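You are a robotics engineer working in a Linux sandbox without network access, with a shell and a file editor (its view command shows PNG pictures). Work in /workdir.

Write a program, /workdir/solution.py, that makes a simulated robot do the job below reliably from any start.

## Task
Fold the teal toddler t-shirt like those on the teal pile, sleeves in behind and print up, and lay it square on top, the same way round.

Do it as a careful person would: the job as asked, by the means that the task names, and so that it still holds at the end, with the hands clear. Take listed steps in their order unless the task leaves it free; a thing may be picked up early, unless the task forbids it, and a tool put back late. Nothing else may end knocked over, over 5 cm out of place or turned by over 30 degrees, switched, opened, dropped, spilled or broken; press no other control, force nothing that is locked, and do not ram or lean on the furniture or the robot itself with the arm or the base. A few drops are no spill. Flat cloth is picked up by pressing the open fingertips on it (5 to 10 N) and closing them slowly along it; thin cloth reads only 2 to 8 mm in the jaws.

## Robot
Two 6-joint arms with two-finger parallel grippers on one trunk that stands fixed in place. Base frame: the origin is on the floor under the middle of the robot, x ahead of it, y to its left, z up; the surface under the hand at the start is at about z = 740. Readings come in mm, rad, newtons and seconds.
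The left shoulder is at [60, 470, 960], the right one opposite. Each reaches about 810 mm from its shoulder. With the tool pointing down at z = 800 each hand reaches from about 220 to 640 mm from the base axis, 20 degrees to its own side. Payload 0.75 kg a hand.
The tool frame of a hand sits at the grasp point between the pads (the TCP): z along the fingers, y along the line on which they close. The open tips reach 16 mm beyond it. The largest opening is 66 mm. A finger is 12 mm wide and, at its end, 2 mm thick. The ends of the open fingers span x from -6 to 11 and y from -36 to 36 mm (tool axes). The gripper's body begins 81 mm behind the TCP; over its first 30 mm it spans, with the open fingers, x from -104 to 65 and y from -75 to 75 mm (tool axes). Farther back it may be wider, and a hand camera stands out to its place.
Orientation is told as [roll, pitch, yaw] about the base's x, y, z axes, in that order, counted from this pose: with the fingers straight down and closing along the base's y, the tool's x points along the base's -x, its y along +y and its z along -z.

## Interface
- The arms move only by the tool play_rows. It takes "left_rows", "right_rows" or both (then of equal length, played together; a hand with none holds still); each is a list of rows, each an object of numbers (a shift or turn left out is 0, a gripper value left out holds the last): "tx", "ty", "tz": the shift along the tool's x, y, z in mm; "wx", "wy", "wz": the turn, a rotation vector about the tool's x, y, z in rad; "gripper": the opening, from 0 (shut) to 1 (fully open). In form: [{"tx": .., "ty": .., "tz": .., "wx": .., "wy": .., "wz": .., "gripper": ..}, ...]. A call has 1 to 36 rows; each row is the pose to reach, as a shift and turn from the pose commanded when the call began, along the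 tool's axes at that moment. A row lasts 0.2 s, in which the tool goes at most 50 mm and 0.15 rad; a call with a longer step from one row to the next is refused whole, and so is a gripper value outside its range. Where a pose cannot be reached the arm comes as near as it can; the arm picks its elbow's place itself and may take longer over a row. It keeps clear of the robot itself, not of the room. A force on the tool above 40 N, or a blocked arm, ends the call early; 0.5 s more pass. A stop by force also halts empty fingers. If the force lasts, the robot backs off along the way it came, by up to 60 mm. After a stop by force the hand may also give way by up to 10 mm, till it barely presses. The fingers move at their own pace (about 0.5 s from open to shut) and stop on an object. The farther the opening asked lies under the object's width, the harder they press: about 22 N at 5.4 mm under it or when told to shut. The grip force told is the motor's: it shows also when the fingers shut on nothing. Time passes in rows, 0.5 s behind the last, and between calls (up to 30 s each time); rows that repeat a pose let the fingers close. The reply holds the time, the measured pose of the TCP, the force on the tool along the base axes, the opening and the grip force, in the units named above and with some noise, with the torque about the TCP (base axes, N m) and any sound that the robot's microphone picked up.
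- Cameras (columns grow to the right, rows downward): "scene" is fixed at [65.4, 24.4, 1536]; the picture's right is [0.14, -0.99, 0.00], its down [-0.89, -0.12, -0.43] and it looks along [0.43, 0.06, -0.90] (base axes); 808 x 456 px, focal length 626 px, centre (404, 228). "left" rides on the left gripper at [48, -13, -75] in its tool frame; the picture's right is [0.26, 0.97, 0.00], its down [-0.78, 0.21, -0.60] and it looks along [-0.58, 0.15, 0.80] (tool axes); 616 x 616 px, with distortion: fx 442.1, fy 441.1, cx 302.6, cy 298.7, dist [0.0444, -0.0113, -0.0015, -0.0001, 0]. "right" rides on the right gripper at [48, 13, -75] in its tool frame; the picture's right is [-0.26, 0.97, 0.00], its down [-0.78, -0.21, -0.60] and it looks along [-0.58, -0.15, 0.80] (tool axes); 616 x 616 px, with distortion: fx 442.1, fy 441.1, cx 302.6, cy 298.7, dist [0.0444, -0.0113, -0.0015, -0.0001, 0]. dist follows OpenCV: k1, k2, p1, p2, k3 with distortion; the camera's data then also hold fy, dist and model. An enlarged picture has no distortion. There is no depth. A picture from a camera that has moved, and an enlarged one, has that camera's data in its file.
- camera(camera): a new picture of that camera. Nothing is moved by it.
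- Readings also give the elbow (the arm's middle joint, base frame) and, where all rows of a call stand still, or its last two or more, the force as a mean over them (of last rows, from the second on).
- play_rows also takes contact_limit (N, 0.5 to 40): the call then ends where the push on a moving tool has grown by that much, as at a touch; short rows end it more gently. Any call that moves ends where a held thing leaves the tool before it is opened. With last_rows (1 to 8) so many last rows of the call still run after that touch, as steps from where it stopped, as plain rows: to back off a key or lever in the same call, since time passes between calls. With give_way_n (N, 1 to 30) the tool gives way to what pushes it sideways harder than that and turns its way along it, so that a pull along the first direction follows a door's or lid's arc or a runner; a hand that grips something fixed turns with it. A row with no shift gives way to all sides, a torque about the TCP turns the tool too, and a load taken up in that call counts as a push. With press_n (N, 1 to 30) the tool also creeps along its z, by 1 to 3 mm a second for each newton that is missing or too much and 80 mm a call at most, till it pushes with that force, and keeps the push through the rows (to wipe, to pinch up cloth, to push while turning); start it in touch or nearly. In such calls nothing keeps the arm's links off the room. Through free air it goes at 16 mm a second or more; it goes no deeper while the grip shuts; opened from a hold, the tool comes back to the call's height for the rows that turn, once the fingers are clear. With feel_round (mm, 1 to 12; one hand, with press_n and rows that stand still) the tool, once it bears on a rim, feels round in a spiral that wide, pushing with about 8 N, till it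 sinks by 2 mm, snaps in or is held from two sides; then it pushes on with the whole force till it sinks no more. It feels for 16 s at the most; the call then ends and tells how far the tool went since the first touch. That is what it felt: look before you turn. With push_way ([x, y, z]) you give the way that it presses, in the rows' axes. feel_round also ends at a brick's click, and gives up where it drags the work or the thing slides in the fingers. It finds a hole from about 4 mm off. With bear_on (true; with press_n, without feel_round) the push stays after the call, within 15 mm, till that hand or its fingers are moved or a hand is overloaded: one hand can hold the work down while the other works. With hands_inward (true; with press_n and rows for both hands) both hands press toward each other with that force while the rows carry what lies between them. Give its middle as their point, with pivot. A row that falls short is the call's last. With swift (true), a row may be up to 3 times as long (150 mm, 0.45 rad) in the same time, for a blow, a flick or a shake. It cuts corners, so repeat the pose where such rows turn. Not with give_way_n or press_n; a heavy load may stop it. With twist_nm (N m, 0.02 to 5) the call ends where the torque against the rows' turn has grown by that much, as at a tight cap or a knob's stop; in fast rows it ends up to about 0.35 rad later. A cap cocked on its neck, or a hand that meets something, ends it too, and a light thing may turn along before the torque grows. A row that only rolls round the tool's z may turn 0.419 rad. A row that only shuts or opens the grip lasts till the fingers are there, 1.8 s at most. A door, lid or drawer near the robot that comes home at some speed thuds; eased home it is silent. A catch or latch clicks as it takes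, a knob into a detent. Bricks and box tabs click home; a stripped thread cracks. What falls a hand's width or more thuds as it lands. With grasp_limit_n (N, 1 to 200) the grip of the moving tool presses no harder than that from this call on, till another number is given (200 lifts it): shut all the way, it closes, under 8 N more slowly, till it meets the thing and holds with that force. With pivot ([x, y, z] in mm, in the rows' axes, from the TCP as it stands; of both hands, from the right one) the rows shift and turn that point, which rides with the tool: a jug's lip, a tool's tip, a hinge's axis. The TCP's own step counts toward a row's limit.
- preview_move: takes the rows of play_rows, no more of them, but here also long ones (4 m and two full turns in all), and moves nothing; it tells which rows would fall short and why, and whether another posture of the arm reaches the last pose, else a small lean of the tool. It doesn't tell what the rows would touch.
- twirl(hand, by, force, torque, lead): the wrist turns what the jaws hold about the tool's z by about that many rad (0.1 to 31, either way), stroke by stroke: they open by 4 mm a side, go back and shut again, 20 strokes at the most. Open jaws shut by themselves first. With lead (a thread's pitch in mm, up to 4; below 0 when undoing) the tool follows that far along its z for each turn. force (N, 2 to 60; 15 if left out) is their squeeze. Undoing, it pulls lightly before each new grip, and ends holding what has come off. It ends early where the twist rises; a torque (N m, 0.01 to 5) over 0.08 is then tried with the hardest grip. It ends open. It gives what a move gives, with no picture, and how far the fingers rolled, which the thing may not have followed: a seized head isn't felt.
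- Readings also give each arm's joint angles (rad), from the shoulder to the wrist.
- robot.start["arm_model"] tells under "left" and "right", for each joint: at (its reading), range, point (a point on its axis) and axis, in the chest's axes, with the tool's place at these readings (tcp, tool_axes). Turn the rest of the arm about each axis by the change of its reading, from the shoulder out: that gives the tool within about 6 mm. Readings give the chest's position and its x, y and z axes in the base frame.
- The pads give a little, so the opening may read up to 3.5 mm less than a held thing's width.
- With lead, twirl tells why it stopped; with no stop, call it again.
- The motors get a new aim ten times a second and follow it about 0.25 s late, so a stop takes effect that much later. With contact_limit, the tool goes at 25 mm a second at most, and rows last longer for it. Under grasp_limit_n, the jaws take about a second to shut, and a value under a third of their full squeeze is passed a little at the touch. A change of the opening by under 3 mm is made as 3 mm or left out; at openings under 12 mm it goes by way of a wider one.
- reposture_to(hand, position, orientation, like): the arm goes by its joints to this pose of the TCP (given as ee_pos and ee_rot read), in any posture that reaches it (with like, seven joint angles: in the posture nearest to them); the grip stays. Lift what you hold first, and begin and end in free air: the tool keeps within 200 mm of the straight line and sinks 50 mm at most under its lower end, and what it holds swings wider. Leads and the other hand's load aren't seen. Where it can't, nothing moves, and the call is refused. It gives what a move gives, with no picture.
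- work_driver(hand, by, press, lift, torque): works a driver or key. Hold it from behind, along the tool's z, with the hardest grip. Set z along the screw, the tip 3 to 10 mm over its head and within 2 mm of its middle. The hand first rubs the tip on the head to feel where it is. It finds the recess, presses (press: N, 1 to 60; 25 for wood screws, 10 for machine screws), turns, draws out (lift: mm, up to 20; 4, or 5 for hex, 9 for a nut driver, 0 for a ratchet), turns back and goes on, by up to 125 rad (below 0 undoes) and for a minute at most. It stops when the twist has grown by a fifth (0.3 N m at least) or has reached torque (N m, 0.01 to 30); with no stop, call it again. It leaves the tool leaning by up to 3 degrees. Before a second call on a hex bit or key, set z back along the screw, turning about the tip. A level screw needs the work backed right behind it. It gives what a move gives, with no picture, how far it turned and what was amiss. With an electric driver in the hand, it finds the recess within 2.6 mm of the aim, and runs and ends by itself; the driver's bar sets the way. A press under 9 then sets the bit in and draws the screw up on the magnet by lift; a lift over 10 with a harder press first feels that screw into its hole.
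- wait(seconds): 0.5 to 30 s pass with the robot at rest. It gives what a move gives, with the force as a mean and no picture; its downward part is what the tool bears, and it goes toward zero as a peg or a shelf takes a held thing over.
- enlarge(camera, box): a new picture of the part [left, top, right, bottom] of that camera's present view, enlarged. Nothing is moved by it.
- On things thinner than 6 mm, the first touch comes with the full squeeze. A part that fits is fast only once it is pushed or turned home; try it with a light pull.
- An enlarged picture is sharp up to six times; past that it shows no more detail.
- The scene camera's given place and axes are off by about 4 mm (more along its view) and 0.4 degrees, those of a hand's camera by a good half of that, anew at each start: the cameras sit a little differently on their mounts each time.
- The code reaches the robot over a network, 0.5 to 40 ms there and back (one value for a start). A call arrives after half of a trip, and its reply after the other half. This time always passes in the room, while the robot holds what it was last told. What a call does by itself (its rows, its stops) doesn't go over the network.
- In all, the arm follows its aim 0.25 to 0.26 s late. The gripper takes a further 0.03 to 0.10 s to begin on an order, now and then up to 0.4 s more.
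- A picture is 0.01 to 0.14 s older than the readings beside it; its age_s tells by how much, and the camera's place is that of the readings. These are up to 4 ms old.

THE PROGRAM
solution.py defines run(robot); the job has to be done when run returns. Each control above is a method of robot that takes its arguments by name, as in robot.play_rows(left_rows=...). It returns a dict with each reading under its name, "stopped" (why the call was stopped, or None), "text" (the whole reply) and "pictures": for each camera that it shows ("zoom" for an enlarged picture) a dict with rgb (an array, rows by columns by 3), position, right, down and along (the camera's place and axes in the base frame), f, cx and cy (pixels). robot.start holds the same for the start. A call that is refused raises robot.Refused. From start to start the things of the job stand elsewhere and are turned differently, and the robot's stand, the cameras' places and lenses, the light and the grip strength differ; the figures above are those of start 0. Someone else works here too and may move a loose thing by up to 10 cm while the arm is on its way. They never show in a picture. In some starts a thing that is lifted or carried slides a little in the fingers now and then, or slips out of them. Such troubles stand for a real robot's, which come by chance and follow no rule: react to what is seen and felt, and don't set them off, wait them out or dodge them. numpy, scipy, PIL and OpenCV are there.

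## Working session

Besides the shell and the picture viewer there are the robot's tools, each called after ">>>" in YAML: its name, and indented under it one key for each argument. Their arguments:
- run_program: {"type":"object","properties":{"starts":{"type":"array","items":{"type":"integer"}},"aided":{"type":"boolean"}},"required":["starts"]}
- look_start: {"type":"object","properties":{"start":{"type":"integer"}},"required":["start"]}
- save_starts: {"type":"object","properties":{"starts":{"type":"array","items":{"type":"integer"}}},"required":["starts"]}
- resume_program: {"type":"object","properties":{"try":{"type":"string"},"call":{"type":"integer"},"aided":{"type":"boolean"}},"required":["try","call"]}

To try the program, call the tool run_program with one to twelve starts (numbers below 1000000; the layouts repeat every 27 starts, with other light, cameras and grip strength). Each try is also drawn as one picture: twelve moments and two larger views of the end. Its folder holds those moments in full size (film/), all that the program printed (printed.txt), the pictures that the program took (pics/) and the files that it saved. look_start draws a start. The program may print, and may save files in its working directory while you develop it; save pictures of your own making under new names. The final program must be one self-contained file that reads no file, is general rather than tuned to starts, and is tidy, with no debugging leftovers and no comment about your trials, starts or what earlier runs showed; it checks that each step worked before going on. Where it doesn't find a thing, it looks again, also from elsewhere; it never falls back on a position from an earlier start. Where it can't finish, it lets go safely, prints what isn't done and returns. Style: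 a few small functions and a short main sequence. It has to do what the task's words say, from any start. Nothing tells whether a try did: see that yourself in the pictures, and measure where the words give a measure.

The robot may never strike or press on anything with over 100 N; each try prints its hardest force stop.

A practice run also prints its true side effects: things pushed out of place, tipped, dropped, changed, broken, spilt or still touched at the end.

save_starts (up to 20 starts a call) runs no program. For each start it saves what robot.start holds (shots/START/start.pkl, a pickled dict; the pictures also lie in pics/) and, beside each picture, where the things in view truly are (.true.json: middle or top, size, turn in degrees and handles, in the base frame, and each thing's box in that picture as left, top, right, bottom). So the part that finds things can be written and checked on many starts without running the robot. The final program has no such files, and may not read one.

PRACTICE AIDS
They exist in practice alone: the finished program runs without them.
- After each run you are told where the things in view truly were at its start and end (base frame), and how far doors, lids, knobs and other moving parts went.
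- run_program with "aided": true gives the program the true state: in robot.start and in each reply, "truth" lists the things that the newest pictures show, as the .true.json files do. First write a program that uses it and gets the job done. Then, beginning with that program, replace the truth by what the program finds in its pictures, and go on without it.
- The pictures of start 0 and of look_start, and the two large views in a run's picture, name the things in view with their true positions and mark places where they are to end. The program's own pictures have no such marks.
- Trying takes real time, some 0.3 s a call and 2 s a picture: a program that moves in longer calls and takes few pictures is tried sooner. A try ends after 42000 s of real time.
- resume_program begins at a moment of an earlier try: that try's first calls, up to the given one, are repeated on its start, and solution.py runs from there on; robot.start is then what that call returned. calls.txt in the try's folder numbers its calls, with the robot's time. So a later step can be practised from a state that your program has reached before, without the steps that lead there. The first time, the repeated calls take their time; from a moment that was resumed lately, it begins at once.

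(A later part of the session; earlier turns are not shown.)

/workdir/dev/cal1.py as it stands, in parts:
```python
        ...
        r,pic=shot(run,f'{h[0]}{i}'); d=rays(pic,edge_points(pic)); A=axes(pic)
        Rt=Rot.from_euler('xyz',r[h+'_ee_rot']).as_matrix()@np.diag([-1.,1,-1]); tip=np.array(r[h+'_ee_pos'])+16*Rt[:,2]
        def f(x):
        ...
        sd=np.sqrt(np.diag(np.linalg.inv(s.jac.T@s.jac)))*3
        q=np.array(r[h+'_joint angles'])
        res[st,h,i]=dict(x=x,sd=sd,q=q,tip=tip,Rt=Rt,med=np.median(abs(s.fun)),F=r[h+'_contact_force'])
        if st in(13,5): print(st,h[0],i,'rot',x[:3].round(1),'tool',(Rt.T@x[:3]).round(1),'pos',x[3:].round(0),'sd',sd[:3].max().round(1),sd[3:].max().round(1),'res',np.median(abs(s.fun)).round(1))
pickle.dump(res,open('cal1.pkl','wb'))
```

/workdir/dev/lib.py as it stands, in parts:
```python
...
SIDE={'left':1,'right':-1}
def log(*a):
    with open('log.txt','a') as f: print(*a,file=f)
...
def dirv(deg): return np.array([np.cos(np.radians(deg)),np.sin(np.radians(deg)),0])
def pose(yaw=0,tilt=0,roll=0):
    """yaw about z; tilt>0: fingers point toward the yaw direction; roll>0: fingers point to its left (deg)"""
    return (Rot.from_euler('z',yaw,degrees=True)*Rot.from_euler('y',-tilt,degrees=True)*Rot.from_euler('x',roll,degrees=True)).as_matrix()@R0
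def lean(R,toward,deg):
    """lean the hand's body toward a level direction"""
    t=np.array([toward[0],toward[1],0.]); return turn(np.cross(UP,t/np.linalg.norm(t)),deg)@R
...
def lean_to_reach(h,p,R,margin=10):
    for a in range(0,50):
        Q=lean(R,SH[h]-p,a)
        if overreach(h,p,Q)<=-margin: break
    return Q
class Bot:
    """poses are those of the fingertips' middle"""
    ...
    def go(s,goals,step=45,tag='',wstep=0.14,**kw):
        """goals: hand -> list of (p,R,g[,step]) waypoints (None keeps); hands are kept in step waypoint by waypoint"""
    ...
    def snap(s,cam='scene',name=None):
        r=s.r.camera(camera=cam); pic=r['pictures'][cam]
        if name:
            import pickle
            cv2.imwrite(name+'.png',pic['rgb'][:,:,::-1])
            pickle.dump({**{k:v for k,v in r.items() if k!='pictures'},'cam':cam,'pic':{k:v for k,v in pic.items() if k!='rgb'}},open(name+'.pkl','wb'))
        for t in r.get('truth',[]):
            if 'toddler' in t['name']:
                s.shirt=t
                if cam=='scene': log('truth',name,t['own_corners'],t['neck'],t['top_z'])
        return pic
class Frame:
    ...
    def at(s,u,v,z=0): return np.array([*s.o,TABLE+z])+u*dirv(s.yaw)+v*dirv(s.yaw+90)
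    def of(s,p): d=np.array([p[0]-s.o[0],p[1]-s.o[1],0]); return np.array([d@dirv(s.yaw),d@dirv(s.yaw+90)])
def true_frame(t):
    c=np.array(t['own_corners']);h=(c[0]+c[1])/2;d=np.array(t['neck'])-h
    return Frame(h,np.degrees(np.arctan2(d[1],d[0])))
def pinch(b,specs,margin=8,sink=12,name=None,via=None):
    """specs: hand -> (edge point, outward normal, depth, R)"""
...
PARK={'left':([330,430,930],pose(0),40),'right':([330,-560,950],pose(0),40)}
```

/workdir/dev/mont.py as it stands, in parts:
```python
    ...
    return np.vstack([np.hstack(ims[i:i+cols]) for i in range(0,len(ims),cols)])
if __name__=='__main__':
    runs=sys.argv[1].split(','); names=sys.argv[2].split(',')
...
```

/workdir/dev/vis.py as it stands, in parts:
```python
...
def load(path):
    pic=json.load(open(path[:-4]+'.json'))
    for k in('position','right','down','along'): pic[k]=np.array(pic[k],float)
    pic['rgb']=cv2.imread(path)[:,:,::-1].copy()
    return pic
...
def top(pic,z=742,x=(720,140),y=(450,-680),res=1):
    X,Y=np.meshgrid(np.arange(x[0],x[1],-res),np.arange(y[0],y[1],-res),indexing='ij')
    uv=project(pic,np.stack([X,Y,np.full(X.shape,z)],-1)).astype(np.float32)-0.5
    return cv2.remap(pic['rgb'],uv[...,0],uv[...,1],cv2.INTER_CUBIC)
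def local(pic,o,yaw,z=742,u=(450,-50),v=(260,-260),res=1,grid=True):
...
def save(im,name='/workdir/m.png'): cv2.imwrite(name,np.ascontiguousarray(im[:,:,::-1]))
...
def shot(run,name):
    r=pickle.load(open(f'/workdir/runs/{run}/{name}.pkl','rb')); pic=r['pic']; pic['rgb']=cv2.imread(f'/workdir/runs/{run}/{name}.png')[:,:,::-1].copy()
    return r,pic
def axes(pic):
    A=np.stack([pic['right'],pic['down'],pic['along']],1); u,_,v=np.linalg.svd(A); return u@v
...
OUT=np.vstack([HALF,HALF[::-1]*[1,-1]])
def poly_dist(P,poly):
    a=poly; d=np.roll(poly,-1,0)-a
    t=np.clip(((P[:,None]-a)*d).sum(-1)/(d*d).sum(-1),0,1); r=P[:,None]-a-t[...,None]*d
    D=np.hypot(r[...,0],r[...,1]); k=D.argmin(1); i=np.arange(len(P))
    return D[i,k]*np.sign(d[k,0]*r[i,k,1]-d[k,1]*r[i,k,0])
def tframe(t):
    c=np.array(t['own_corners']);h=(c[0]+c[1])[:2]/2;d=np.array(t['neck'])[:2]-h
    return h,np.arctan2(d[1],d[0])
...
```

```bash
cd /workdir/dev; python3 -c "
from vis import *
r,p=shot('008_start13','l0'); print({k:v for k,v in r.items() if k!='truth'})
for st in (0,1,2,5,13):
  s=pickle.load(open(f'../shots/{st}/start.pkl','rb'))
  for h in('left','right'):
    Rt=Rot.from_euler('xyz',s[h+'_ee_rot']).as_matrix()@np.diag([-1.,1,-1]); p=s['pictures'][h]
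    print(st,h,(Rt.T@(p['position']-s[h+'_ee_pos'])).round(1),(Rt.T@axes(p)).round(3).T.tolist(),p['f'],p['cx'],p['cy'],p['dist'][:2])
"
```

```text
{'stopped': None, 'text': 'taken', 'taken': '', 'cam': 'left', 'pic': {'position': array([ 376.3,  204. , 1003.4]), 'right': array([-0.2621,  0.965 , -0.0079]), 'down': array([0.7698, 0.214 , 0.6013]), 'along': array([ 0.582 ,  0.1515, -0.7989]), 'f': 442.1, 'cx': 302.6, 'cy': 298.7, 'fy': 441.1, 'dist': array([ 0.0444, -0.0113, -0.0015, -0.0001,  0.    ]), 'model': 'radial', 'age_s': 0.047, 'rgb': array([[[ 65, 126, 116],
        [ 65, 123, 114],
        [ 59, 115, 106],
        ...,
        [183, 147, 101],
        [185, 148, 102],
        [183, 146, 101]],

       [[ 65, 126, 117],
        [ 64, 123, 114],
        [ 59, 115, 107],
        ...,
        [183, 147, 101],
        [185, 149, 104],
        [183, 147, 102]],

       [[ 62, 123, 116],
        [ 63, 122, 114],
        [ 60, 116, 108],
        ...,
        [184, 149, 102],
        [184, 148, 102],
        [183, 148, 101]],

       ...,

       [[204, 192, 177],
        [204, 191, 177],
        [204, 192, 177],
        ...,
        [ 27,  25,  22],
        [ 27,  25,  22],
        [ 26,  25,  21]],

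       [[205, 194, 179],
        [205, 193, 178],
        [205, 193, 177],
        ...,
        [ 27,  24,  21],
        [ 26,  24,  21],
        [ 26,  23,  21]],

       [[205, 193, 178],
        [204, 192, 178],
        [206, 194, 178],
        ...,
        [ 26,  22,  20],
        [ 26,  23,  21],
        [ 27,  24,  22]]], shape=(616, 616, 3), dtype=uint8)}}
0 left [ 46.3 -12.7 -74.7] [[0.257, 0.966, 0.001], [-0.774, 0.207, -0.598], [-0.578, 0.153, 0.802]] 442.1 302.6 298.7 [ 0.0444 -0.0113]
0 right [ 48.3  13.  -75.5] [[-0.255, 0.967, -0.0], [-0.775, -0.204, -0.598], [-0.578, -0.152, 0.801]] 442.1 302.6 298.7 [ 0.0444 -0.0113]
1 left [ 49.6 -13.1 -74.2] [[0.256, 0.967, -0.003], [-0.776, 0.204, -0.596], [-0.576, 0.155, 0.803]] 442.1 302.6 298.7 [ 0.0444 -0.0113]
1 right [ 46.8  12.4 -75.8] [[-0.258, 0.966, -0.001], [-0.776, -0.208, -0.596], [-0.576, -0.152, 0.803]] 442.1 302.6 298.7 [ 0.0444 -0.0113]
2 left [ 47.1 -10.7 -74.5] [[0.256, 0.967, 0.001], [-0.776, 0.206, -0.597], [-0.577, 0.152, 0.803]] 442.1 302.6 298.7 [ 0.0444 -0.0113]
2 right [ 49.7  12.7 -74.3] [[-0.256, 0.967, 0.0], [-0.776, -0.205, -0.596], [-0.576, -0.153, 0.803]] 442.1 302.6 298.7 [ 0.0444 -0.0113]
5 left [ 45.6 -12.6 -74. ] [[0.256, 0.967, 0.001], [-0.775, 0.206, -0.598], [-0.578, 0.152, 0.802]] 442.1 302.6 298.7 [ 0.0444 -0.0113]
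5 right [ 48.7  13.  -75.4] [[-0.256, 0.967, -0.001], [-0.776, -0.206, -0.597], [-0.577, -0.152, 0.802]] 442.1 302.6 298.7 [ 0.0444 -0.0113]
13 left [ 46.  -13.3 -74.3] [[0.254, 0.967, -0.0], [-0.775, 0.203, -0.599], [-0.579, 0.152, 0.801]] 442.1 302.6 298.7 [ 0.0444 -0.0113]
13 right [ 48.1  12.9 -75.9] [[-0.257, 0.966, -0.001], [-0.775, -0.207, -0.597], [-0.577, -0.152, 0.802]] 442.1 302.6 298.7 [ 0.0444 -0.0113]
```

```bash
cd /workdir/dev; sed -i "s/pickle.dump({\*\*{k:v for k,v in r.items() if k!='pictures'}/pickle.dump({**{k:v for k,v in {**s.last,**r}.items() if k!='pictures'}/" lib.py; cat >> vis.py <<'EOF'
def fk(m,q):
    R=np.eye(3); t=np.zeros(3)
    for p,a,d in zip(m['point'],m['axis'],np.array(q)-m['at']):
        Q=Rot.from_rotvec(np.array(a)*d).as_matrix(); t=t+R@(p-Q@p); R=R@Q
    return R@m['tcp']+t+[0,0,960], R@np.array(m['tool_axes']).T
def ik(m,p,R):
    f=lambda q:(lambda P,Q:np.r_[P-p,200*Rot.from_matrix(Q@R.T).as_rotvec(),q[2]])(*fk(m,q))
    return least_squares(f,m['at']).x
EOF
python3 - <<'EOF'
s=open('cal1.py').read()
s=s.replace("  for h in('left','right'):\n","  S=pickle.load(open(f'../shots/{st}/start.pkl','rb'))\n  for h in('left','right'):\n    R1=Rot.from_euler('xyz',S[h+'_ee_rot']).as_matrix()@np.diag([-1.,1,-1]); p1=S['pictures'][h]; mp=R1.T@(p1['position']-S[h+'_ee_pos']); mR=R1.T@axes(p1)\n")
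s=s.replace("Rt=Rot.from_euler('xyz',r[h+'_ee_rot']).as_matrix()@np.diag([-1.,1,-1]); tip=np.array(r[h+'_ee_pos'])+16*Rt[:,2]","Rt=A@mR.T; tcp=pic['position']-Rt@mp; tip=tcp+16*Rt[:,2]")
s=s.replace("q=np.array(r[h+'_joint angles'])","q=ik(S['arm_model'][h],tcp,Rt)").replace(",F=r[h+'_contact_force']","")
open('cal1.py','w').write(s)
EOF
python3 cal1.py
```

```text
13 l 0 rot [-0.4 -0.8  1.6] tool [ 0.4 -0.8 -1.6] pos [-0.  5. -5.] sd 1.4 4.8 res 0.7
13 l 1 rot [-0.4 -0.1  1.3] tool [ 0.4 -0.1 -1.3] pos [ 2.  3. -3.] sd 1.0 1.9 res 0.8
13 l 2 rot [3.7 1.4 1.2] tool [-3.8 -0.7 -1.2] pos [ 4. -2. -0.] sd 1.1 1.8 res 0.4
13 l 3 rot [2.9 1.9 1.1] tool [-3.4  0.1 -1.1] pos [4. 0. 1.] sd 0.9 1.2 res 0.6
13 l 4 rot [ 0.5 -0.8  2.3] tool [-0.8 -0.3 -2.4] pos [-0. -2. -6.] sd 0.4 1.4 res 0.8
13 l 5 rot [ 1.5 -0.1  1.6] tool [-1.  -0.1 -1.9] pos [ 1.  2. -3.] sd 0.7 1.6 res 0.8
13 l 6 rot [1.  0.7 2. ] tool [ 0.1  1.2 -2. ] pos [2. 1. 3.] sd 0.2 1.3 res 0.5
13 l 7 rot [0.3 1.2 2.8] tool [ 1.2 -0.1 -2.8] pos [-1. -0. -5.] sd 0.2 1.1 res 1.5
13 l 8 rot [-0.1  1.7  1.8] tool [ 0.1  0.8 -2.3] pos [ 2.  1. -1.] sd 1.6 3.7 res 0.7
13 l 9 rot [12.2 44.1 16.3] tool [-18.7  44.2  -7.8] pos [118. -50.   4.] sd 3.0 8.9 res 0.9
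13 l 10 rot [-0.3 -0.9  1.6] tool [ 0.3 -0.9 -1.6] pos [ 0.  4. -5.] sd 1.2 3.7 res 0.7
13 r 0 rot [ 2.9 -0.9 -2.8] tool [-2.9 -1.   2.8] pos [-2. -5. -4.] sd 1.3 4.9 res 0.8
13 r 1 rot [ 2.6 -0.3 -2.8] tool [-2.6 -0.3  2.8] pos [ 0. -3. -1.] sd 0.9 1.9 res 0.5
13 r 2 rot [-1.3  1.3 -2.8] tool [1.7 0.4 2.8] pos [1. 3. 2.] sd 1.1 1.9 res 0.4
13 r 3 rot [-0.4  1.  -2.7] tool [0.9 0.7 2.7] pos [1. 1. 1.] sd 0.7 0.9 res 0.4
13 r 4 rot [ 2.  -1.3 -3.7] tool [-0.5 -2.3  3.7] pos [ 2.  2. -6.] sd 0.4 1.2 res 0.6
13 r 5 rot [ 0.3  0.1 -3.4] tool [-1.2  0.2  3.2] pos [-1.  1. -0.] sd 0.6 1.4 res 0.5
13 r 6 rot [ 1.3  0.9 -3.6] tool [-1.5 -0.7  3.6] pos [3. 1. 6.] sd 0.2 1.5 res 0.4
13 r 7 rot [ 2.7  0.3 -3.6] tool [ 0.6 -2.6  3.6] pos [ 2.  2. -4.] sd 0.2 1.0 res 1.2
13 r 8 rot [ 2.1 -0.8 -3.4] tool [-2.2 -2.1  2.7] pos [-0. -3. -3.] sd 0.8 2.3 res 0.6
13 r 9 rot [ 4.1  1.  -2.7] tool [-2.3  1.1  4.3] pos [ 3. -5. -2.] sd 1.2 2.7 res 0.6
13 r 10 rot [ 2.4 -1.  -3. ] tool [-2.5 -1.   2.9] pos [-1. -3. -4.] sd 1.1 3.5 res 0.7
5 l 0 rot [ 0.6 -0.1 -4.4] tool [-0.5  0.   4.4] pos [-1. 10. -4.] sd 1.1 4.0 res 0.5
5 l 1 rot [-0.3  0.6 -5.1] tool [0.3 0.6 5.1] pos [0. 8. 2.] sd 0.8 1.7 res 0.6
5 l 2 rot [ 3.6  1.6 -5.3] tool [-3.9  0.   5.3] pos [1. 2. 1.] sd 0.9 1.6 res 0.3
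5 l 3 rot [ 3.2  1.8 -5.2] tool [-3.7  0.3  5.2] pos [-1.  3.  3.] sd 0.7 0.9 res 0.4
5 l 4 rot [ 1.3 -0.7 -3.5] tool [-1.4  0.7  3.5] pos [ 1.  1. -7.] sd 0.4 1.3 res 0.5
5 l 5 rot [ 1.2  0.7 -4.7] tool [-2.3  0.8  4.2] pos [2. 6. 0.] sd 0.6 1.4 res 0.4
5 l 6 rot [ 2.   0.9 -4.2] tool [-0.1  2.2  4.2] pos [4. 3. 4.] sd 0.1 1.1 res 0.4
5 l 7 rot [ 1.4  1.4 -3.4] tool [1.9 0.6 3.4] pos [ 1. -0. -5.] sd 0.1 0.9 res 1.0
5 l 8 rot [ 0.5 -2.9 -4.6] tool [-1.  -0.7  5.3] pos [ -4.   5. -10.] sd 1.6 4.2 res 0.5
5 l 9 rot [20.  46.4  9.6] tool [-17.1  48.5  -0.8] pos [117. -61.   2.] sd 3.6 9.3 res 0.6
5 l 10 rot [ 0.4 -0.4 -4.7] tool [-0.5 -0.4  4.7] pos [ 2.  7. -5.] sd 0.9 3.1 res 0.5
5 r 0 rot [-2.2 -2.3  1.1] tool [ 1.9 -2.5 -1.2] pos [ 3. -8. -1.] sd 1.6 5.3 res 0.6
5 r 1 rot [-2.4 -1.8  1.7] tool [ 2.2 -2.  -1.8] pos [ 4. -3.  1.] sd 0.9 1.8 res 0.6
5 r 2 rot [-4.8 -0.1  2.2] tool [ 3.7 -3.  -2.2] pos [6. 0. 2.] sd 1.4 2.3 res 0.7
5 r 3 rot [-4.6  1.2  2.1] tool [ 4.3 -1.8 -2.1] pos [5. 0. 4.] sd 1.1 2.0 res 0.8
5 r 4 rot [-3.3 -3.2  0.4] tool [ 4.6 -0.5 -0.3] pos [ 3.  0. -5.] sd 0.4 1.2 res 0.5
5 r 5 rot [-2.6 -2.4  1.5] tool [ 2.6 -2.7 -0.8] pos [ 4. -6. -3.] sd 0.4 1.4 res 0.6
5 r 6 rot [-2.9 -2.   1. ] tool [ 3.4  1.1 -0.9] pos [ 7. -2.  5.] sd 0.2 1.3 res 0.5
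5 r 7 rot [-2.7 -1.3 -0.4] tool [0.6 2.9 0.4] pos [ 4. -1. -5.] sd 0.2 0.9 res 0.9
5 r 8 rot [-2.9 -2.9  1.4] tool [ 2.6 -2.4 -2.5] pos [ -3.  -3. -11.] sd 1.5 3.8 res 0.5
5 r 9 rot [ -6.8  41.1 -11.7] tool [15.4 40.2  4. ] pos [123.  35.   8.] sd 3.8 10.3 res 0.9
5 r 10 rot [-2.3 -2.9  1.2] tool [ 1.9 -3.1 -1.2] pos [ 5. -5. -2.] sd 1.4 4.3 res 0.7
```

```bash
cd /workdir/dev; cat > tpl.py <<'EOF'
from vis import *
pts=[]
for st in (13,2,5):
    r,sc=shot(f'008_start{st}','s0'); o,yaw=tframe([t for t in r['truth'] if 'toddler' in t['name']][0])
    im=local(sc,o,yaw,743,(430,-30),(270,-270),0.5,False).astype(np.float32)
    im=cv2.GaussianBlur(im,(0,0),1.5); t=(im[...,1]-im[...,0])/(im[...,1]+im[...,0]+8)
    m=(t>0.10).astype(np.uint8); c=max(cv2.findContours(m,cv2.RETR_EXTERNAL,cv2.CHAIN_APPROX_NONE)[0],key=len)[:,0]
    P=np.c_[430-c[:,1]*.5,270-c[:,0]*.5]
    def T(x): return P@np.array([[1+x[2],x[3]],[x[4],1+x[5]]])+x[:2]
    s=least_squares(lambda x:poly_dist(T(x),OUT),np.zeros(6),loss='cauchy',f_scale=1); print(s.x.round(3))
    pts.append(T(s.x))
P=np.vstack(pts); P[:,1]=abs(P[:,1])
H=np.array([(0,150.5),(115,150.5),(231,150.5),(217,187),(258,212),(299,237),(308,228),(335,180),(361,128),(388,62),(399,50),(389,30),(385,10)],float)
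def poly(x): h=x.reshape(-1,2); return np.vstack([h,h[::-1]*[1,-1]])
s=least_squares(lambda x:np.r_[poly_dist(P[::3],poly(x)),0.3*(x-H.ravel())],H.ravel(),loss='soft_l1')
print(s.x.reshape(-1,2).round(1).tolist(),np.std(s.fun))
im=np.full((1290,780,3),255,np.uint8)
for u,v in P: im[int((415-u)*3),int(v*3)]=(0,0,255)
cv2.polylines(im,[np.int32([(v*3,(415-u)*3) for u,v in poly(s.x)])],True,(255,0,0))
save(im[:700])
EOF
python3 tpl.py
```

```text
[ 2.647  0.595  0.02  -0.006  0.005  0.019]
[-1.64  -0.286  0.006  0.006 -0.007  0.005]
[ 4.349e+00 -1.040e-01 -5.000e-03  2.000e-03 -3.000e-03 -7.000e-03]
[[-0.0, 150.1], [115.4, 150.0], [232.7, 150.4], [217.2, 188.2], [257.0, 213.4], [297.1, 238.5], [307.7, 228.9], [336.0, 179.8], [354.7, 142.1], [388.2, 61.6], [398.9, 49.9], [389.0, 32.4], [384.6, 11.6]] 0.3029081751920645
```

View /workdir/m.png

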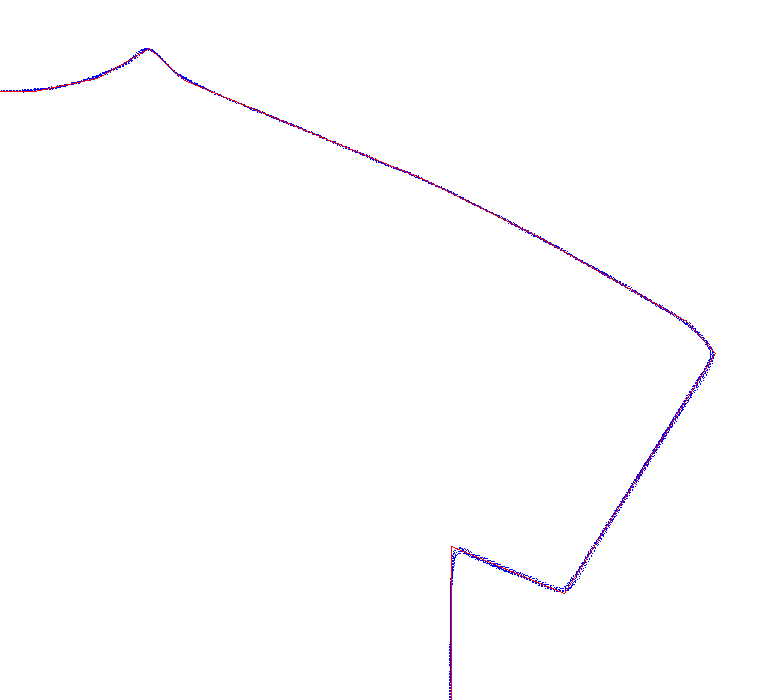

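```bash
cd /workdir/dev; sed -i 's/^HALF=.*/HALF=np.array([(0,150.1),(232.7,150.3),(217.2,188.2),(297.1,238.5),(307.7,228.9),(336,179.8),(354.7,142.1),(388.2,61.6),(398.9,49.9),(389,32.4),(384.6,11.6)])/' vis.py; sed -i 's/if st in(13,5): print/if 0: print/' cal1.py; python3 cal1.py; cat > cal2.py <<'EOF'
from vis import *
res=pickle.load(open('cal1.pkl','rb'))
for st in (13,4,2,5):
  S=pickle.load(open(f'../shots/{st}/start.pkl','rb'))
  for h in('left','right'):
    L=[res[st,h,i] for i in range(11) if i!=9]; m=S['arm_model'][h]
    def f(x):
        out=[]
        for r in L:
            p,R=fk(m,r['q']); p2,R2=fk(m,r['q']+np.radians(x[:7])); tip=p+16*R[:,2]; tip2=p2+16*R2[:,2]
            e=np.r_[np.degrees(Rot.from_matrix(R2@R.T).as_rotvec()),tip2-tip]
            out.append((e-r['x'])/(r['sd']+[.2,.2,.2,1,1,1]))
        return np.r_[np.ravel(out),x/10]
    s=least_squares(f,np.zeros(7),loss='soft_l1')
    X=np.array([r['x'] for r in L]); Tl=np.array([r['Rt'].T@r['x'][:3] for r in L])
    print(st,h,'joint offs',s.x.round(1),'rms',np.sqrt(np.mean(s.fun**2)).round(2),'| base mean',X.mean(0).round(1),'sd',X.std(0).round(1),'tool sd',Tl.std(0).round(1))
    if st==5:
        for r in L: print('    ',r['x'].round(1),r['sd'].round(1),r['med'].round(1))
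EOF
python3 cal2.py
```

```text
13 left joint offs [-0.5  0.6  0.  -1.4  0.2  1.8  1.7] rms 1.04 | base mean [-0.2  1.7  2.   3.   3.7  2.5] sd [0.9 1.  0.3 2.3 3.1 3.1] tool sd [0.8 1.1 0.4]
13 right joint offs [-1.1 -0.6 -0.   0.5  2.1 -0.6  1.6] rms 1.07 | base mean [ 2.4  1.4 -3.4  2.4 -2.8  4.1] sd [0.8 0.9 0.3 1.5 3.5 3.1] tool sd [1.1 2.  0.3]
4 left joint offs [ 0.5 -0.6 -0.   0.  -0.2 -0.7 -0.8] rms 1.17 | base mean [-1.5 -0.8 -1.4  1.1 -3.6  5.6] sd [0.9 0.8 0.5 2.2 2.3 3.7] tool sd [1.4 1.1 0.4]
4 right joint offs [ 0.2  0.6  0.  -1.2 -1.1  1.3 -2.5] rms 3.05 | base mean [-1.5  0.3  3.   1.8 -3.1  1.4] sd [1.  0.8 1.6 1.8 3.3 3.8] tool sd [1.  0.9 1.5]
2 left joint offs [-0.5  0.2  0.  -1.4  0.6  1.7  0.9] rms 1.2 | base mean [-0.9  1.6  1.4  3.5  1.9  6.9] sd [0.9 1.1 0.4 1.6 3.5 3.9] tool sd [0.8 1.4 0.4]
2 right joint offs [-1.8 -0.4  0.  -0.7  3.9  0.6  0.1] rms 1.12 | base mean [ 3.7  2.8 -3.   3.7 -1.2  9.4] sd [0.9 0.8 0.4 2.2 3.9 3.1] tool sd [1.1 2.9 0.4]
5 left joint offs [-0.4  0.8  0.  -1.7 -0.8  2.7 -4.1] rms 1.37 | base mean [ 0.5  1.9 -4.4  2.9  6.9  3.5] sd [0.8 1.1 0.5 2.  3.9 4. ] tool sd [0.9 0.8 0.5]
     [ 0.   2.8 -4.5  5.5 13.1  7.3] [1.1 0.9 0.5 2.4 4.3 3.3] 0.3
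     [-0.3  3.  -4.9  2.7 10.2  8.9] [0.7 0.5 0.4 0.9 1.8 1.5] 0.3
     [-0.2  3.1 -4.9  2.5  9.   5.8] [0.9 0.6 0.3 0.8 1.7 1.5] 0.3
     [-0.2  3.6 -4.4  0.5  7.3  6.5] [0.6 0.5 0.2 0.5 0.7 1. ] 0.4
     [ 1.4  1.4 -4.   3.8  3.9  1.2] [0.1 0.4 0.2 1.1 0.6 1.3] 0.4
     [ 0.3  0.7 -4.3  1.3  7.1  1. ] [0.5 0.3 0.1 0.8 1.1 1.2] 0.3
     [ 1.8  0.7 -4.   3.4  3.2  1.7] [0.1 0.1 0.1 0.6 0.2 0.8] 0.4
     [ 1.6  1.  -3.4  0.5  0.2 -2.2] [0.1 0.1 0.1 0.6 0.3 0.8] 0.7
     [ 0.7  0.3 -4.6  1.9  3.5 -2.6] [0.2 1.6 0.1 2.6 0.4 3.7] 0.4
     [-0.3  2.6 -4.9  7.  11.2  7.2] [0.9 0.8 0.4 1.9 3.3 2.9] 0.3
5 right joint offs [ 0.6  0.8  0.  -1.7 -3.3  2.   1.2] rms 1.05 | base mean [-1.9 -0.5  1.   5.4 -5.1  3.5] sd [1.1 1.3 0.5 1.9 3.4 4.7] tool sd [1.  1.4 0.6]
     [ -0.9   0.1   1.1   7.5 -13.    9.3] [1.5 0.8 0.6 1.8 5.4 3.7] 0.4
     [-1.2  0.2  1.5  5.2 -5.9  7.3] [0.8 0.4 0.4 0.6 1.7 1.6] 0.4
     [-0.6  0.4  1.6  5.7 -6.7  6.3] [1.3 1.  0.4 1.5 2.4 2.1] 0.7
     [-0.3  2.4  1.2  5.8 -4.4  7.7] [1.1 1.2 0.3 1.  1.1 2.1] 0.8
     [-3.  -1.3  0.6  4.9 -2.8  1.8] [0.2 0.3 0.1 0.8 0.6 1. ] 0.4
     [-3.1 -2.1  1.1  4.7 -4.5 -1.8] [0.3 0.3 0.1 0.7 0.8 1.4] 0.4
     [-2.6 -2.3  0.8  5.7 -1.9  1.9] [0.1 0.2 0.1 0.5 0.3 1.1] 0.5
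     [-3.  -1.5 -0.4  3.2 -1.8 -1.8] [0.1 0.1 0.1 0.5 0.4 0.9] 0.7
     [-2.9 -0.1  1.3  2.  -1.8 -4.3] [0.4 1.4 0.2 2.2 0.6 3.3] 0.4
     [-1.4 -0.3  1.1  9.2 -8.4  8.3] [1.3 0.8 0.5 1.5 4.4 3.7] 0.4
```

```bash
cd /workdir; cat > dev/e6.py <<'EOF'
import os
def plate_lean(x): return float(np.clip((262-x)*0.5,0,35))
def fold_seam(b,F,h,name,u=15,v1=35,du=10,top=55):
    s=SIDE[h]; d=26
    e=F.at(u,s*150); R=pose(F.yaw,-plate_lean(min(e[0],F.at(u,s*40)[0])),-s*2)
    pinch(b,{h:(e,s*dirv(F.yaw+90),d,R)},name=name)
    v0=150-d
    way=[(F.at(u+du*k,s*(v0+(v1-v0)*k),z*top),R,0,20) for k,z in((0,.2),(.15,.7),(.5,1),(.8,.75),(1,.2))]
    b.go({h:way},tag='fold')
    b.go({h:[(None,None,22),(F.at(u+du,s*(v1-40),12),None,None,15),(F.at(u+du,s*(v1-40),65),None,None)]},tag='rel')
def fold_sleeve(b,F,h,name,along=45,d=26,du=0,top=68,ext=90,step=25,off=0):
    s=SIDE[h]
    e=np.array([217,188])+along*np.array([0.846,0.533]); n=np.array([-0.533,0.846]); m=e-n*d
    pinch(b,{h:(F.at(e[0],s*e[1])+off,n[0]*dirv(F.yaw)+s*n[1]*dirv(F.yaw+90),d,pose(F.yaw+s*32,0,-s*2))},name=name)
    v0=m[1]; v1=2*ext-v0+12
    way=[]
    for k,z in((0,.18),(.12,.62),(.3,.9),(.5,1),(.7,.9),(.88,.55),(1,.18)):
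        P=F.at(m[0]+du*k,s*(v0+(v1-v0)*k),max(12,z*top))
        way.append((P,lean_to_reach(h,P,pose(F.yaw+s*(32-64*k))),0,step))
    b.go({h:way},tag='fold',wstep=0.15)
    P=way[-1][0]-s*35*dirv(F.yaw+90-s*32)+3*UP; R=lean_to_reach(h,P,pose(F.yaw-s*32))
    b.go({h:[(None,None,22),(P,R,None,15),(P+60*UP,R,None),PARK[h]]},tag='rel')
def run(robot):
    b=Bot(robot); st=int(os.getcwd().split('start')[-1])
    F=true_frame(b.shirt); b.go(PARK)
    V={13:dict(seam=dict()),2:dict(seam=dict(u=30,v1=45,top=60)),40:dict(du=25),67:dict(du=-25),94:dict(top=45),29:dict(along=18,top=55),56:dict(along=22,d=45,top=50),83:dict(along=18,top=40,du=15)}[st]
    seam=V.pop('seam',None)
    for h in('left','right'):
        s=SIDE[h]; off=0
        if seam is not None:
            fold_seam(b,F,h,h[0]+'a',**seam); b.snap('scene',h[0]+'mid')
            off=(np.array(b.shirt['own_corners'][2 if s>0 else 3])-F.at(305,s*230))*[1,1,0]
        fold_sleeve(b,F,h,h[0]+'b',off=off,**V); b.snap('scene',h[0]+'end')
        c=np.array(b.shirt['own_corners']); d=c[3]-c[0]
        F=Frame([0,0],np.degrees(np.arctan2(d[1],d[0]))+np.degrees(np.arctan2(80,305))); F.o=(c[0]-F.at(0,-150))[:2]
EOF
cat dev/lib.py dev/e6.py > solution.py
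```

```text
(no output)
```

>>> run_program:
  starts: [13,2,40,67,94,29,56,83]
  aided: true

```text
start 13: the program ran to its end; ended at 58 s after 33 calls; force stops 0; side effects: none; picture: runs/009_start13/film.png
truly, at the start (base frame, mm): teal toddler t-shirt middle [460.0, 15.0, 742.0], its own corners (two of the hem, then the upper outer ends) [[256.0, -137.0, 742.0], [254.0, 164.0, 742.0], [559.0, 246.0, 743.0], [562.0, -214.0, 743.0]], the middle of its top edge [640.0, 16.0, 742.0], 100% lying open; folded teal t-shirt middle [333.0, -415.0, 770.0], turned -75.0 degrees; folded teal t-shirt middle [336.0, -405.0, 750.0], turned -77.0 degrees
truly, at the end (base frame, mm): teal toddler t-shirt middle [450.0, 15.0, 747.0], its own corners (two of the hem, then the upper outer ends) [[247.0, -38.0, 748.0], [285.0, 29.0, 756.0], [555.0, -6.0, 752.0], [553.0, 42.0, 761.0]], the middle of its top edge [626.0, 15.0, 742.0], 58% lying open; folded teal t-shirt middle [333.0, -415.0, 770.0], turned -75.0 degrees

start 2: the program ran to its end; ended at 56 s after 33 calls; force stops 0; side effects: none; picture: runs/009_start2/film.png
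truly, at the start (base frame, mm): teal toddler t-shirt middle [454.0, 43.0, 742.0], its own corners (two of the hem, then the upper outer ends) [[244.0, -101.0, 742.0], [254.0, 200.0, 743.0], [562.0, 270.0, 743.0], [548.0, -190.0, 743.0]], the middle of its top edge [634.0, 37.0, 742.0], 100% lying open; folded teal t-shirt middle [424.0, -363.0, 770.0], turned -79.0 degrees; folded teal t-shirt middle [429.0, -354.0, 750.0], turned -82.0 degrees
truly, at the end (base frame, mm): teal toddler t-shirt middle [445.0, 45.0, 747.0], its own corners (two of the hem, then the upper outer ends) [[272.0, 22.0, 749.0], [289.0, 70.0, 755.0], [544.0, 13.0, 752.0], [547.0, 73.0, 762.0]], the middle of its top edge [617.0, 35.0, 742.0], 57% lying open; folded teal t-shirt middle [424.0, -363.0, 770.0], turned -79.0 degrees; folded teal t-shirt middle [429.0, -354.0, 750.0], turned -82.0 degrees

start 40: the program ran to its end; ended at 29 s after 17 calls; force stops 0; side effects: none; picture: runs/009_start40/film.png
truly, at the start (base frame, mm): teal toddler t-shirt middle [460.0, 15.0, 742.0], its own corners (two of the hem, then the upper outer ends) [[256.0, -137.0, 742.0], [254.0, 164.0, 742.0], [559.0, 246.0, 743.0], [562.0, -214.0, 743.0]], the middle of its top edge [640.0, 16.0, 742.0], 100% lying open; folded teal t-shirt middle [333.0, -415.0, 770.0], turned -75.0 degrees; folded teal t-shirt middle [336.0, -405.0, 750.0], turned -77.0 degrees
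truly, at the end (base frame, mm): teal toddler t-shirt middle [472.0, 12.0, 748.0], its own corners (two of the hem, then the upper outer ends) [[321.0, -132.0, 742.0], [309.0, 131.0, 751.0], [593.0, -20.0, 747.0], [595.0, 44.0, 753.0]], the middle of its top edge [639.0, 10.0, 742.0], 58% lying open; folded teal t-shirt middle [333.0, -415.0, 770.0], turned -75.0 degrees; folded teal t-shirt middle [336.0, -405.0, 750.0], turned -77.0 degrees

start 67: the program ran to its end; ended at 30 s after 17 calls; force stops 0; side effects: none; picture: runs/009_start67/film.png
truly, at the start (base frame, mm): teal toddler t-shirt middle [460.0, 15.0, 742.0], its own corners (two of the hem, then the upper outer ends) [[256.0, -137.0, 742.0], [254.0, 164.0, 742.0], [559.0, 246.0, 743.0], [563.0, -214.0, 743.0]], the middle of its top edge [640.0, 17.0, 742.0], 100% lying open; folded teal t-shirt middle [333.0, -415.0, 770.0], turned -75.0 degrees
truly, at the end (base frame, mm): teal toddler t-shirt middle [452.0, 14.0, 747.0], its own corners (two of the hem, then the upper outer ends) [[252.0, -95.0, 758.0], [254.0, 132.0, 758.0], [509.0, -40.0, 753.0], [529.0, 57.0, 759.0]], the middle of its top edge [637.0, 14.0, 742.0], 61% lying open; folded teal t-shirt middle [333.0, -415.0, 770.0], turned -75.0 degrees; folded teal t-shirt middle [337.0, -405.0, 750.0], turned -77.0 degrees

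start 94: the program ran to its end; ended at 39 s after 17 calls; force stops 0; side effects: none; picture: runs/009_start94/film.png
truly, at the start (base frame, mm): teal toddler t-shirt middle [460.0, 15.0, 742.0], its own corners (two of the hem, then the upper outer ends) [[256.0, -137.0, 742.0], [254.0, 164.0, 742.0], [559.0, 246.0, 743.0], [562.0, -214.0, 743.0]], the middle of its top edge [640.0, 16.0, 742.0], 100% lying open; folded teal t-shirt middle [333.0, -415.0, 770.0], turned -75.0 degrees; folded teal t-shirt middle [336.0, -405.0, 750.0], turned -77.0 degrees
truly, at the end (base frame, mm): teal toddler t-shirt middle [460.0, 16.0, 747.0], its own corners (two of the hem, then the upper outer ends) [[258.0, -61.0, 747.0], [258.0, 96.0, 747.0], [552.0, -8.0, 755.0], [556.0, 53.0, 758.0]], the middle of its top edge [639.0, 13.0, 742.0], 60% lying open; folded teal t-shirt middle [333.0, -415.0, 770.0], turned -75.0 degrees; folded teal t-shirt middle [336.0, -405.0, 750.0], turned -77.0 degrees

start 29: the program ran to its end; ended at 29 s after 17 calls; force stops 0; side effects: none; picture: runs/009_start29/film.png
truly, at the start (base frame, mm): teal toddler t-shirt middle [454.0, 43.0, 742.0], its own corners (two of the hem, then the upper outer ends) [[244.0, -101.0, 742.0], [254.0, 200.0, 743.0], [562.0, 270.0, 743.0], [548.0, -190.0, 743.0]], the middle of its top edge [634.0, 37.0, 742.0], 100% lying open
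truly, at the end (base frame, mm): teal toddler t-shirt middle [453.0, 41.0, 747.0], its own corners (two of the hem, then the upper outer ends) [[247.0, -32.0, 746.0], [253.0, 134.0, 747.0], [540.0, 5.0, 752.0], [495.0, 4.0, 771.0]], the middle of its top edge [632.0, 33.0, 742.0], 60% lying open; folded teal t-shirt middle [424.0, -363.0, 770.0], turned -79.0 degrees; folded teal t-shirt middle [429.0, -354.0, 750.0], turned -82.0 degrees

start 56: the program ran to its end; ended at 29 s after 17 calls; force stops 0; side effects: none; picture: runs/009_start56/film.png
truly, at the start (base frame, mm): teal toddler t-shirt middle [454.0, 43.0, 742.0], its own corners (two of the hem, then the upper outer ends) [[244.0, -101.0, 742.0], [254.0, 200.0, 743.0], [562.0, 270.0, 743.0], [548.0, -190.0, 743.0]], the middle of its top edge [634.0, 37.0, 742.0], 100% lying open; folded teal t-shirt middle [424.0, -363.0, 770.0], turned -79.0 degrees; folded teal t-shirt middle [429.0, -354.0, 750.0], turned -82.0 degrees
truly, at the end (base frame, mm): teal toddler t-shirt middle [457.0, 46.0, 747.0], its own corners (two of the hem, then the upper outer ends) [[255.0, 7.0, 754.0], [256.0, 124.0, 747.0], [541.0, -1.0, 752.0], [562.0, 16.0, 769.0]], the middle of its top edge [636.0, 44.0, 742.0], 59% lying open; folded teal t-shirt middle [424.0, -363.0, 770.0], turned -79.0 degrees; folded teal t-shirt middle [429.0, -354.0, 750.0], turned -82.0 degrees

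start 83: the program ran to its end; ended at 29 s after 17 calls; force stops 0; side effects: none; picture: runs/009_start83/film.png
truly, at the start (base frame, mm): teal toddler t-shirt middle [454.0, 43.0, 742.0], its own corners (two of the hem, then the upper outer ends) [[244.0, -101.0, 742.0], [254.0, 200.0, 743.0], [562.0, 270.0, 743.0], [548.0, -190.0, 743.0]], the middle of its top edge [634.0, 37.0, 742.0], 100% lying open; folded teal t-shirt middle [424.0, -363.0, 770.0], turned -79.0 degrees; folded teal t-shirt middle [429.0, -354.0, 750.0], turned -82.0 degrees
truly, at the end (base frame, mm): teal toddler t-shirt middle [455.0, 41.0, 748.0], its own corners (two of the hem, then the upper outer ends) [[254.0, 6.0, 747.0], [259.0, 114.0, 746.0], [562.0, 11.0, 755.0], [528.0, -19.0, 775.0]], the middle of its top edge [631.0, 33.0, 742.0], 55% lying open; folded teal t-shirt middle [424.0, -363.0, 770.0], turned -79.0 degrees; folded teal t-shirt middle [429.0, -354.0, 750.0], turned -82.0 degrees
```

```bash
cd /workdir; cat > dev/grid.py <<'EOF'
import sys; sys.path.insert(0,'/workdir/dev')
from vis import *
import os
def tile(run,n,size,cx,cy,half,z=748):
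    if not os.path.exists(f'/workdir/runs/{run}/{n}.pkl'): im=np.zeros((size,size,3),np.uint8)
    else:
        r,p=shot(run,n)
        if r['cam']=='scene':
            t=[t for t in r.get('truth',[]) if 'toddler' in t['name']]
            if cx is None: x,y=t[0]['centre'][:2]
            else: x,y=cx,cy
            im=top(p,z,(x+half,x-half),(y+half,y-half),2*half/size)
        else: im=p['rgb'][::-1,::-1]
    im=cv2.resize(np.ascontiguousarray(im),(size,size),interpolation=cv2.INTER_AREA)
    cv2.putText(im,run.split('start')[-1]+' '+n,(4,14),0,0.5,(255,255,0),1)
    return im
if __name__=='__main__':
    a=sys.argv; runs=[f'{a[1]}_start{s}' for s in a[2].split(',')]; names=a[3].split(','); cols=int(a[4]); size=int(a[5]); half=int(a[6]) if len(a)>6 else 230
    cx,cy=(float(a[7]),float(a[8])) if len(a)>8 else (None,None)
    ims=[tile(r,n,size,cx,cy,half) for r in runs for n in names]
    while len(ims)%cols: ims.append(np.zeros_like(ims[0]))
    save(np.vstack([np.hstack(ims[i:i+cols]) for i in range(0,len(ims),cols)]))
EOF
python3 dev/grid.py 009 13,2,40,67,94,29,56,83 rend 4 400; grep -h pinch runs/009*/log.txt | sed 's/.*gap=//' | tr '\n' ';'
```

```text
3.1 gf=26.6  ;2.2 gf=30.5  ;3.4 gf=24.7  ;2.4 gf=29.4  ;2.1 gf=32.9  ;2.3 gf=30.5  ;2.3 gf=33.3  ;2.1 gf=32.9  ;3.1 gf=25.0  ;3.4 gf=29.8  ;3.5 gf=25.1  ;3.2 gf=33.0  ;4.0 gf=25.7  ;3.3 gf=25.8  ;3.3 gf=28.1  ;3.3 gf=33.1  ;3.2 gf=22.8  ;3.2 gf=22.8  ;3.4 gf=25.9  ;3.4 gf=22.6  ;
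```

View /workdir/m.png

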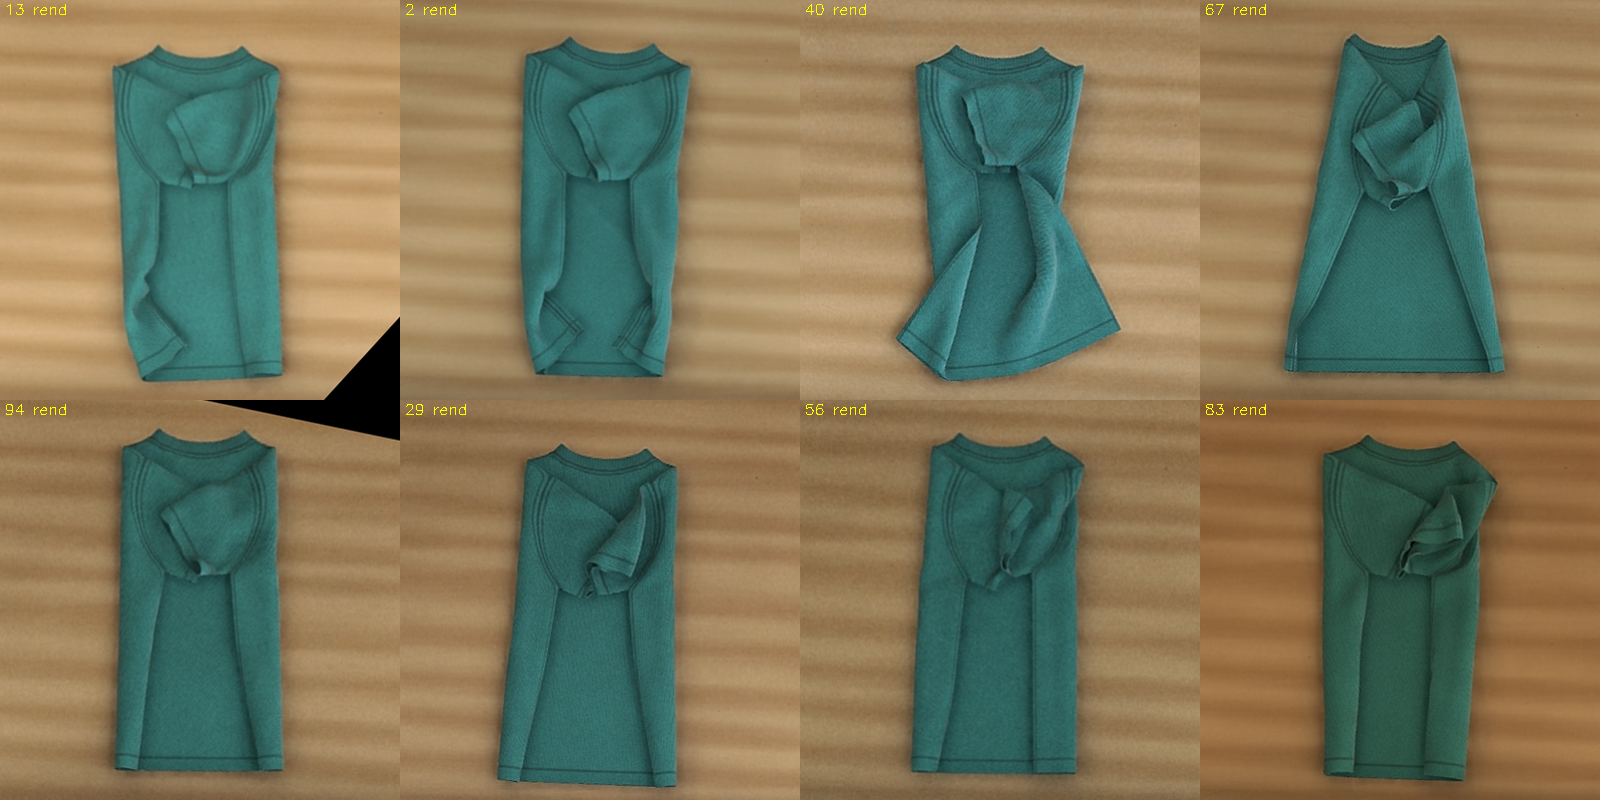

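```bash
cd /workdir; python3 - <<'EOF'
s=open('dev/e6.py').read()
s=s[:s.index('def run(')]
s+='''
def half(b,F):
    d=26; n=-dirv(F.yaw)
    Rs={h:pose(F.yaw+s*90,-18,0) for h,s in SIDE.items()}
    Rs={h:lean(R,n,2) for h,R in Rs.items()}
    pinch(b,{h:(F.at(0,s*68),n,d,Rs[h]) for h,s in SIDE.items()},name='h')
    b.go({h:[(F.at(u,s*68,z),None,0,30) for u,z in((d,12),(d+15,70),(d+25,130),(d+45,160))] for h,s in SIDE.items()},tag='raise')
    b.snap('scene','raised')
    neck=F.of(b.shirt['neck']); log('neck',neck)
    u1=neck[0]-7-d+6; u0=d+45; v=neck[1]
    way={h:[] for h in SIDE}
    for k,z in((.3,150),(.6,115),(.85,65),(1,22)):
        for h,s in SIDE.items():
            P=F.at(u0+(u1-u0)*k,s*68+v*k,z); way[h].append((P,lean_to_reach(h,P,Rs[h]),0,25))
    b.go(way,tag='over'); b.snap('scene','over')
    w={}
    for h,s in SIDE.items():
        P=F.at(u1+35,s*68+v,22); R=lean_to_reach(h,P,Rs[h])
        w[h]=[(None,None,22),(P,R,None,15),(P+60*UP,R,None),PARK[h]]
    b.go(w,tag='rel'); b.snap('scene','half')
    G=Frame([0,0],F.yaw); G.o=(np.array(b.shirt['neck'])-G.at(85,0))[:2]
    return G
def carry(b,G,pile,mode,d):
    h='right'; top=40
    a,L,edge={'collar':(0,185,85),'fold':(180,200,100),'side':(-90,180,90)}[mode]
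    n=dirv(G.yaw+a); e=G.at(0,0)+n*edge; yaw=G.yaw+(0 if mode=='side' else 90)
    R=lean(pose(yaw),n,2)
    if mode=='collar': R=lean(pose(yaw,18),n,2)
    pinch(b,{h:(e,n,d,R)},margin=14,name='c')
    p=e-n*d; l=L-d
    b.go({h:[(p+15*UP,None,0,20),(p-n*.15*l+.5*l*UP,None,0,30),(p-n*.45*l+.85*l*UP,None,0,30),(p-n*.7*l+(l+top+30)*UP,pose(yaw),0,30)]},tag='lift')
    b.snap('scene','hang'); b.snap(h,'hangr')
    m=dirv(pile.yaw+(90 if mode=='side' else a)); yaw2=pile.yaw+(0 if mode=='side' else -90)
    end=pile.at(0,0,top)+m*(edge-d+8); start=end-m*l*0.92
    b.go({h:[((b.p[h]+start+(l+30)*UP)/2,pose((yaw+yaw2)/2),0,30),(start+(l+30)*UP,pose(yaw2),0,30)]},tag='carry')
    b.snap('scene','there')
    ln={'collar':40,'fold':0,'side':40}[mode]
    b.go({h:[(start+(end-start)*k+(z*l+12)*UP,lean(pose(yaw2),m,ln*k),0,20) for k,z in((0,.95),(.2,.85),(.5,.62),(.8,.3),(.93,.1),(1,0))]},tag='lay')
    b.snap('scene','laid'); b.snap(h,'laidr')
    b.go({h:[(None,None,26),(end+m*45+14*UP,None,None,15),(end+m*50+90*UP,None,None),([200,-700,1000],pose(-60),None)]},tag='rel')
    b.snap('scene','end')
def run(robot):
    b=Bot(robot); st=int(os.getcwd().split('start')[-1]); k=st//27
    F=true_frame(b.shirt); b.go(PARK)
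    for h in('left','right'):
        fold_sleeve(b,F,h,h[0]+'b',top=42,du=(4,9)[k%2],ext=89); b.snap('scene',h[0]+'end')
        if h=='left':
            c=np.array(b.shirt['own_corners']); d=c[3]-c[0]
            F=Frame([0,0],np.degrees(np.arctan2(d[1],d[0]))+np.degrees(np.arctan2(80,305))); F.o=(c[0]-F.at(0,-150))[:2]
    F.o=(np.array(b.shirt['neck'])-F.at(385,0))[:2]
    G=half(b,F)
    mode,d=[('collar',35),('collar',48),('collar',35),('fold',35),('fold',48),('fold',35),('side',35),('side',48)][k]
    carry(b,G,Frame([333,-412],15),mode,d)
'''
open('dev/e7.py','w').write(s)
EOF
cat dev/lib.py dev/e7.py > solution.py
```

```text
(no output)
```

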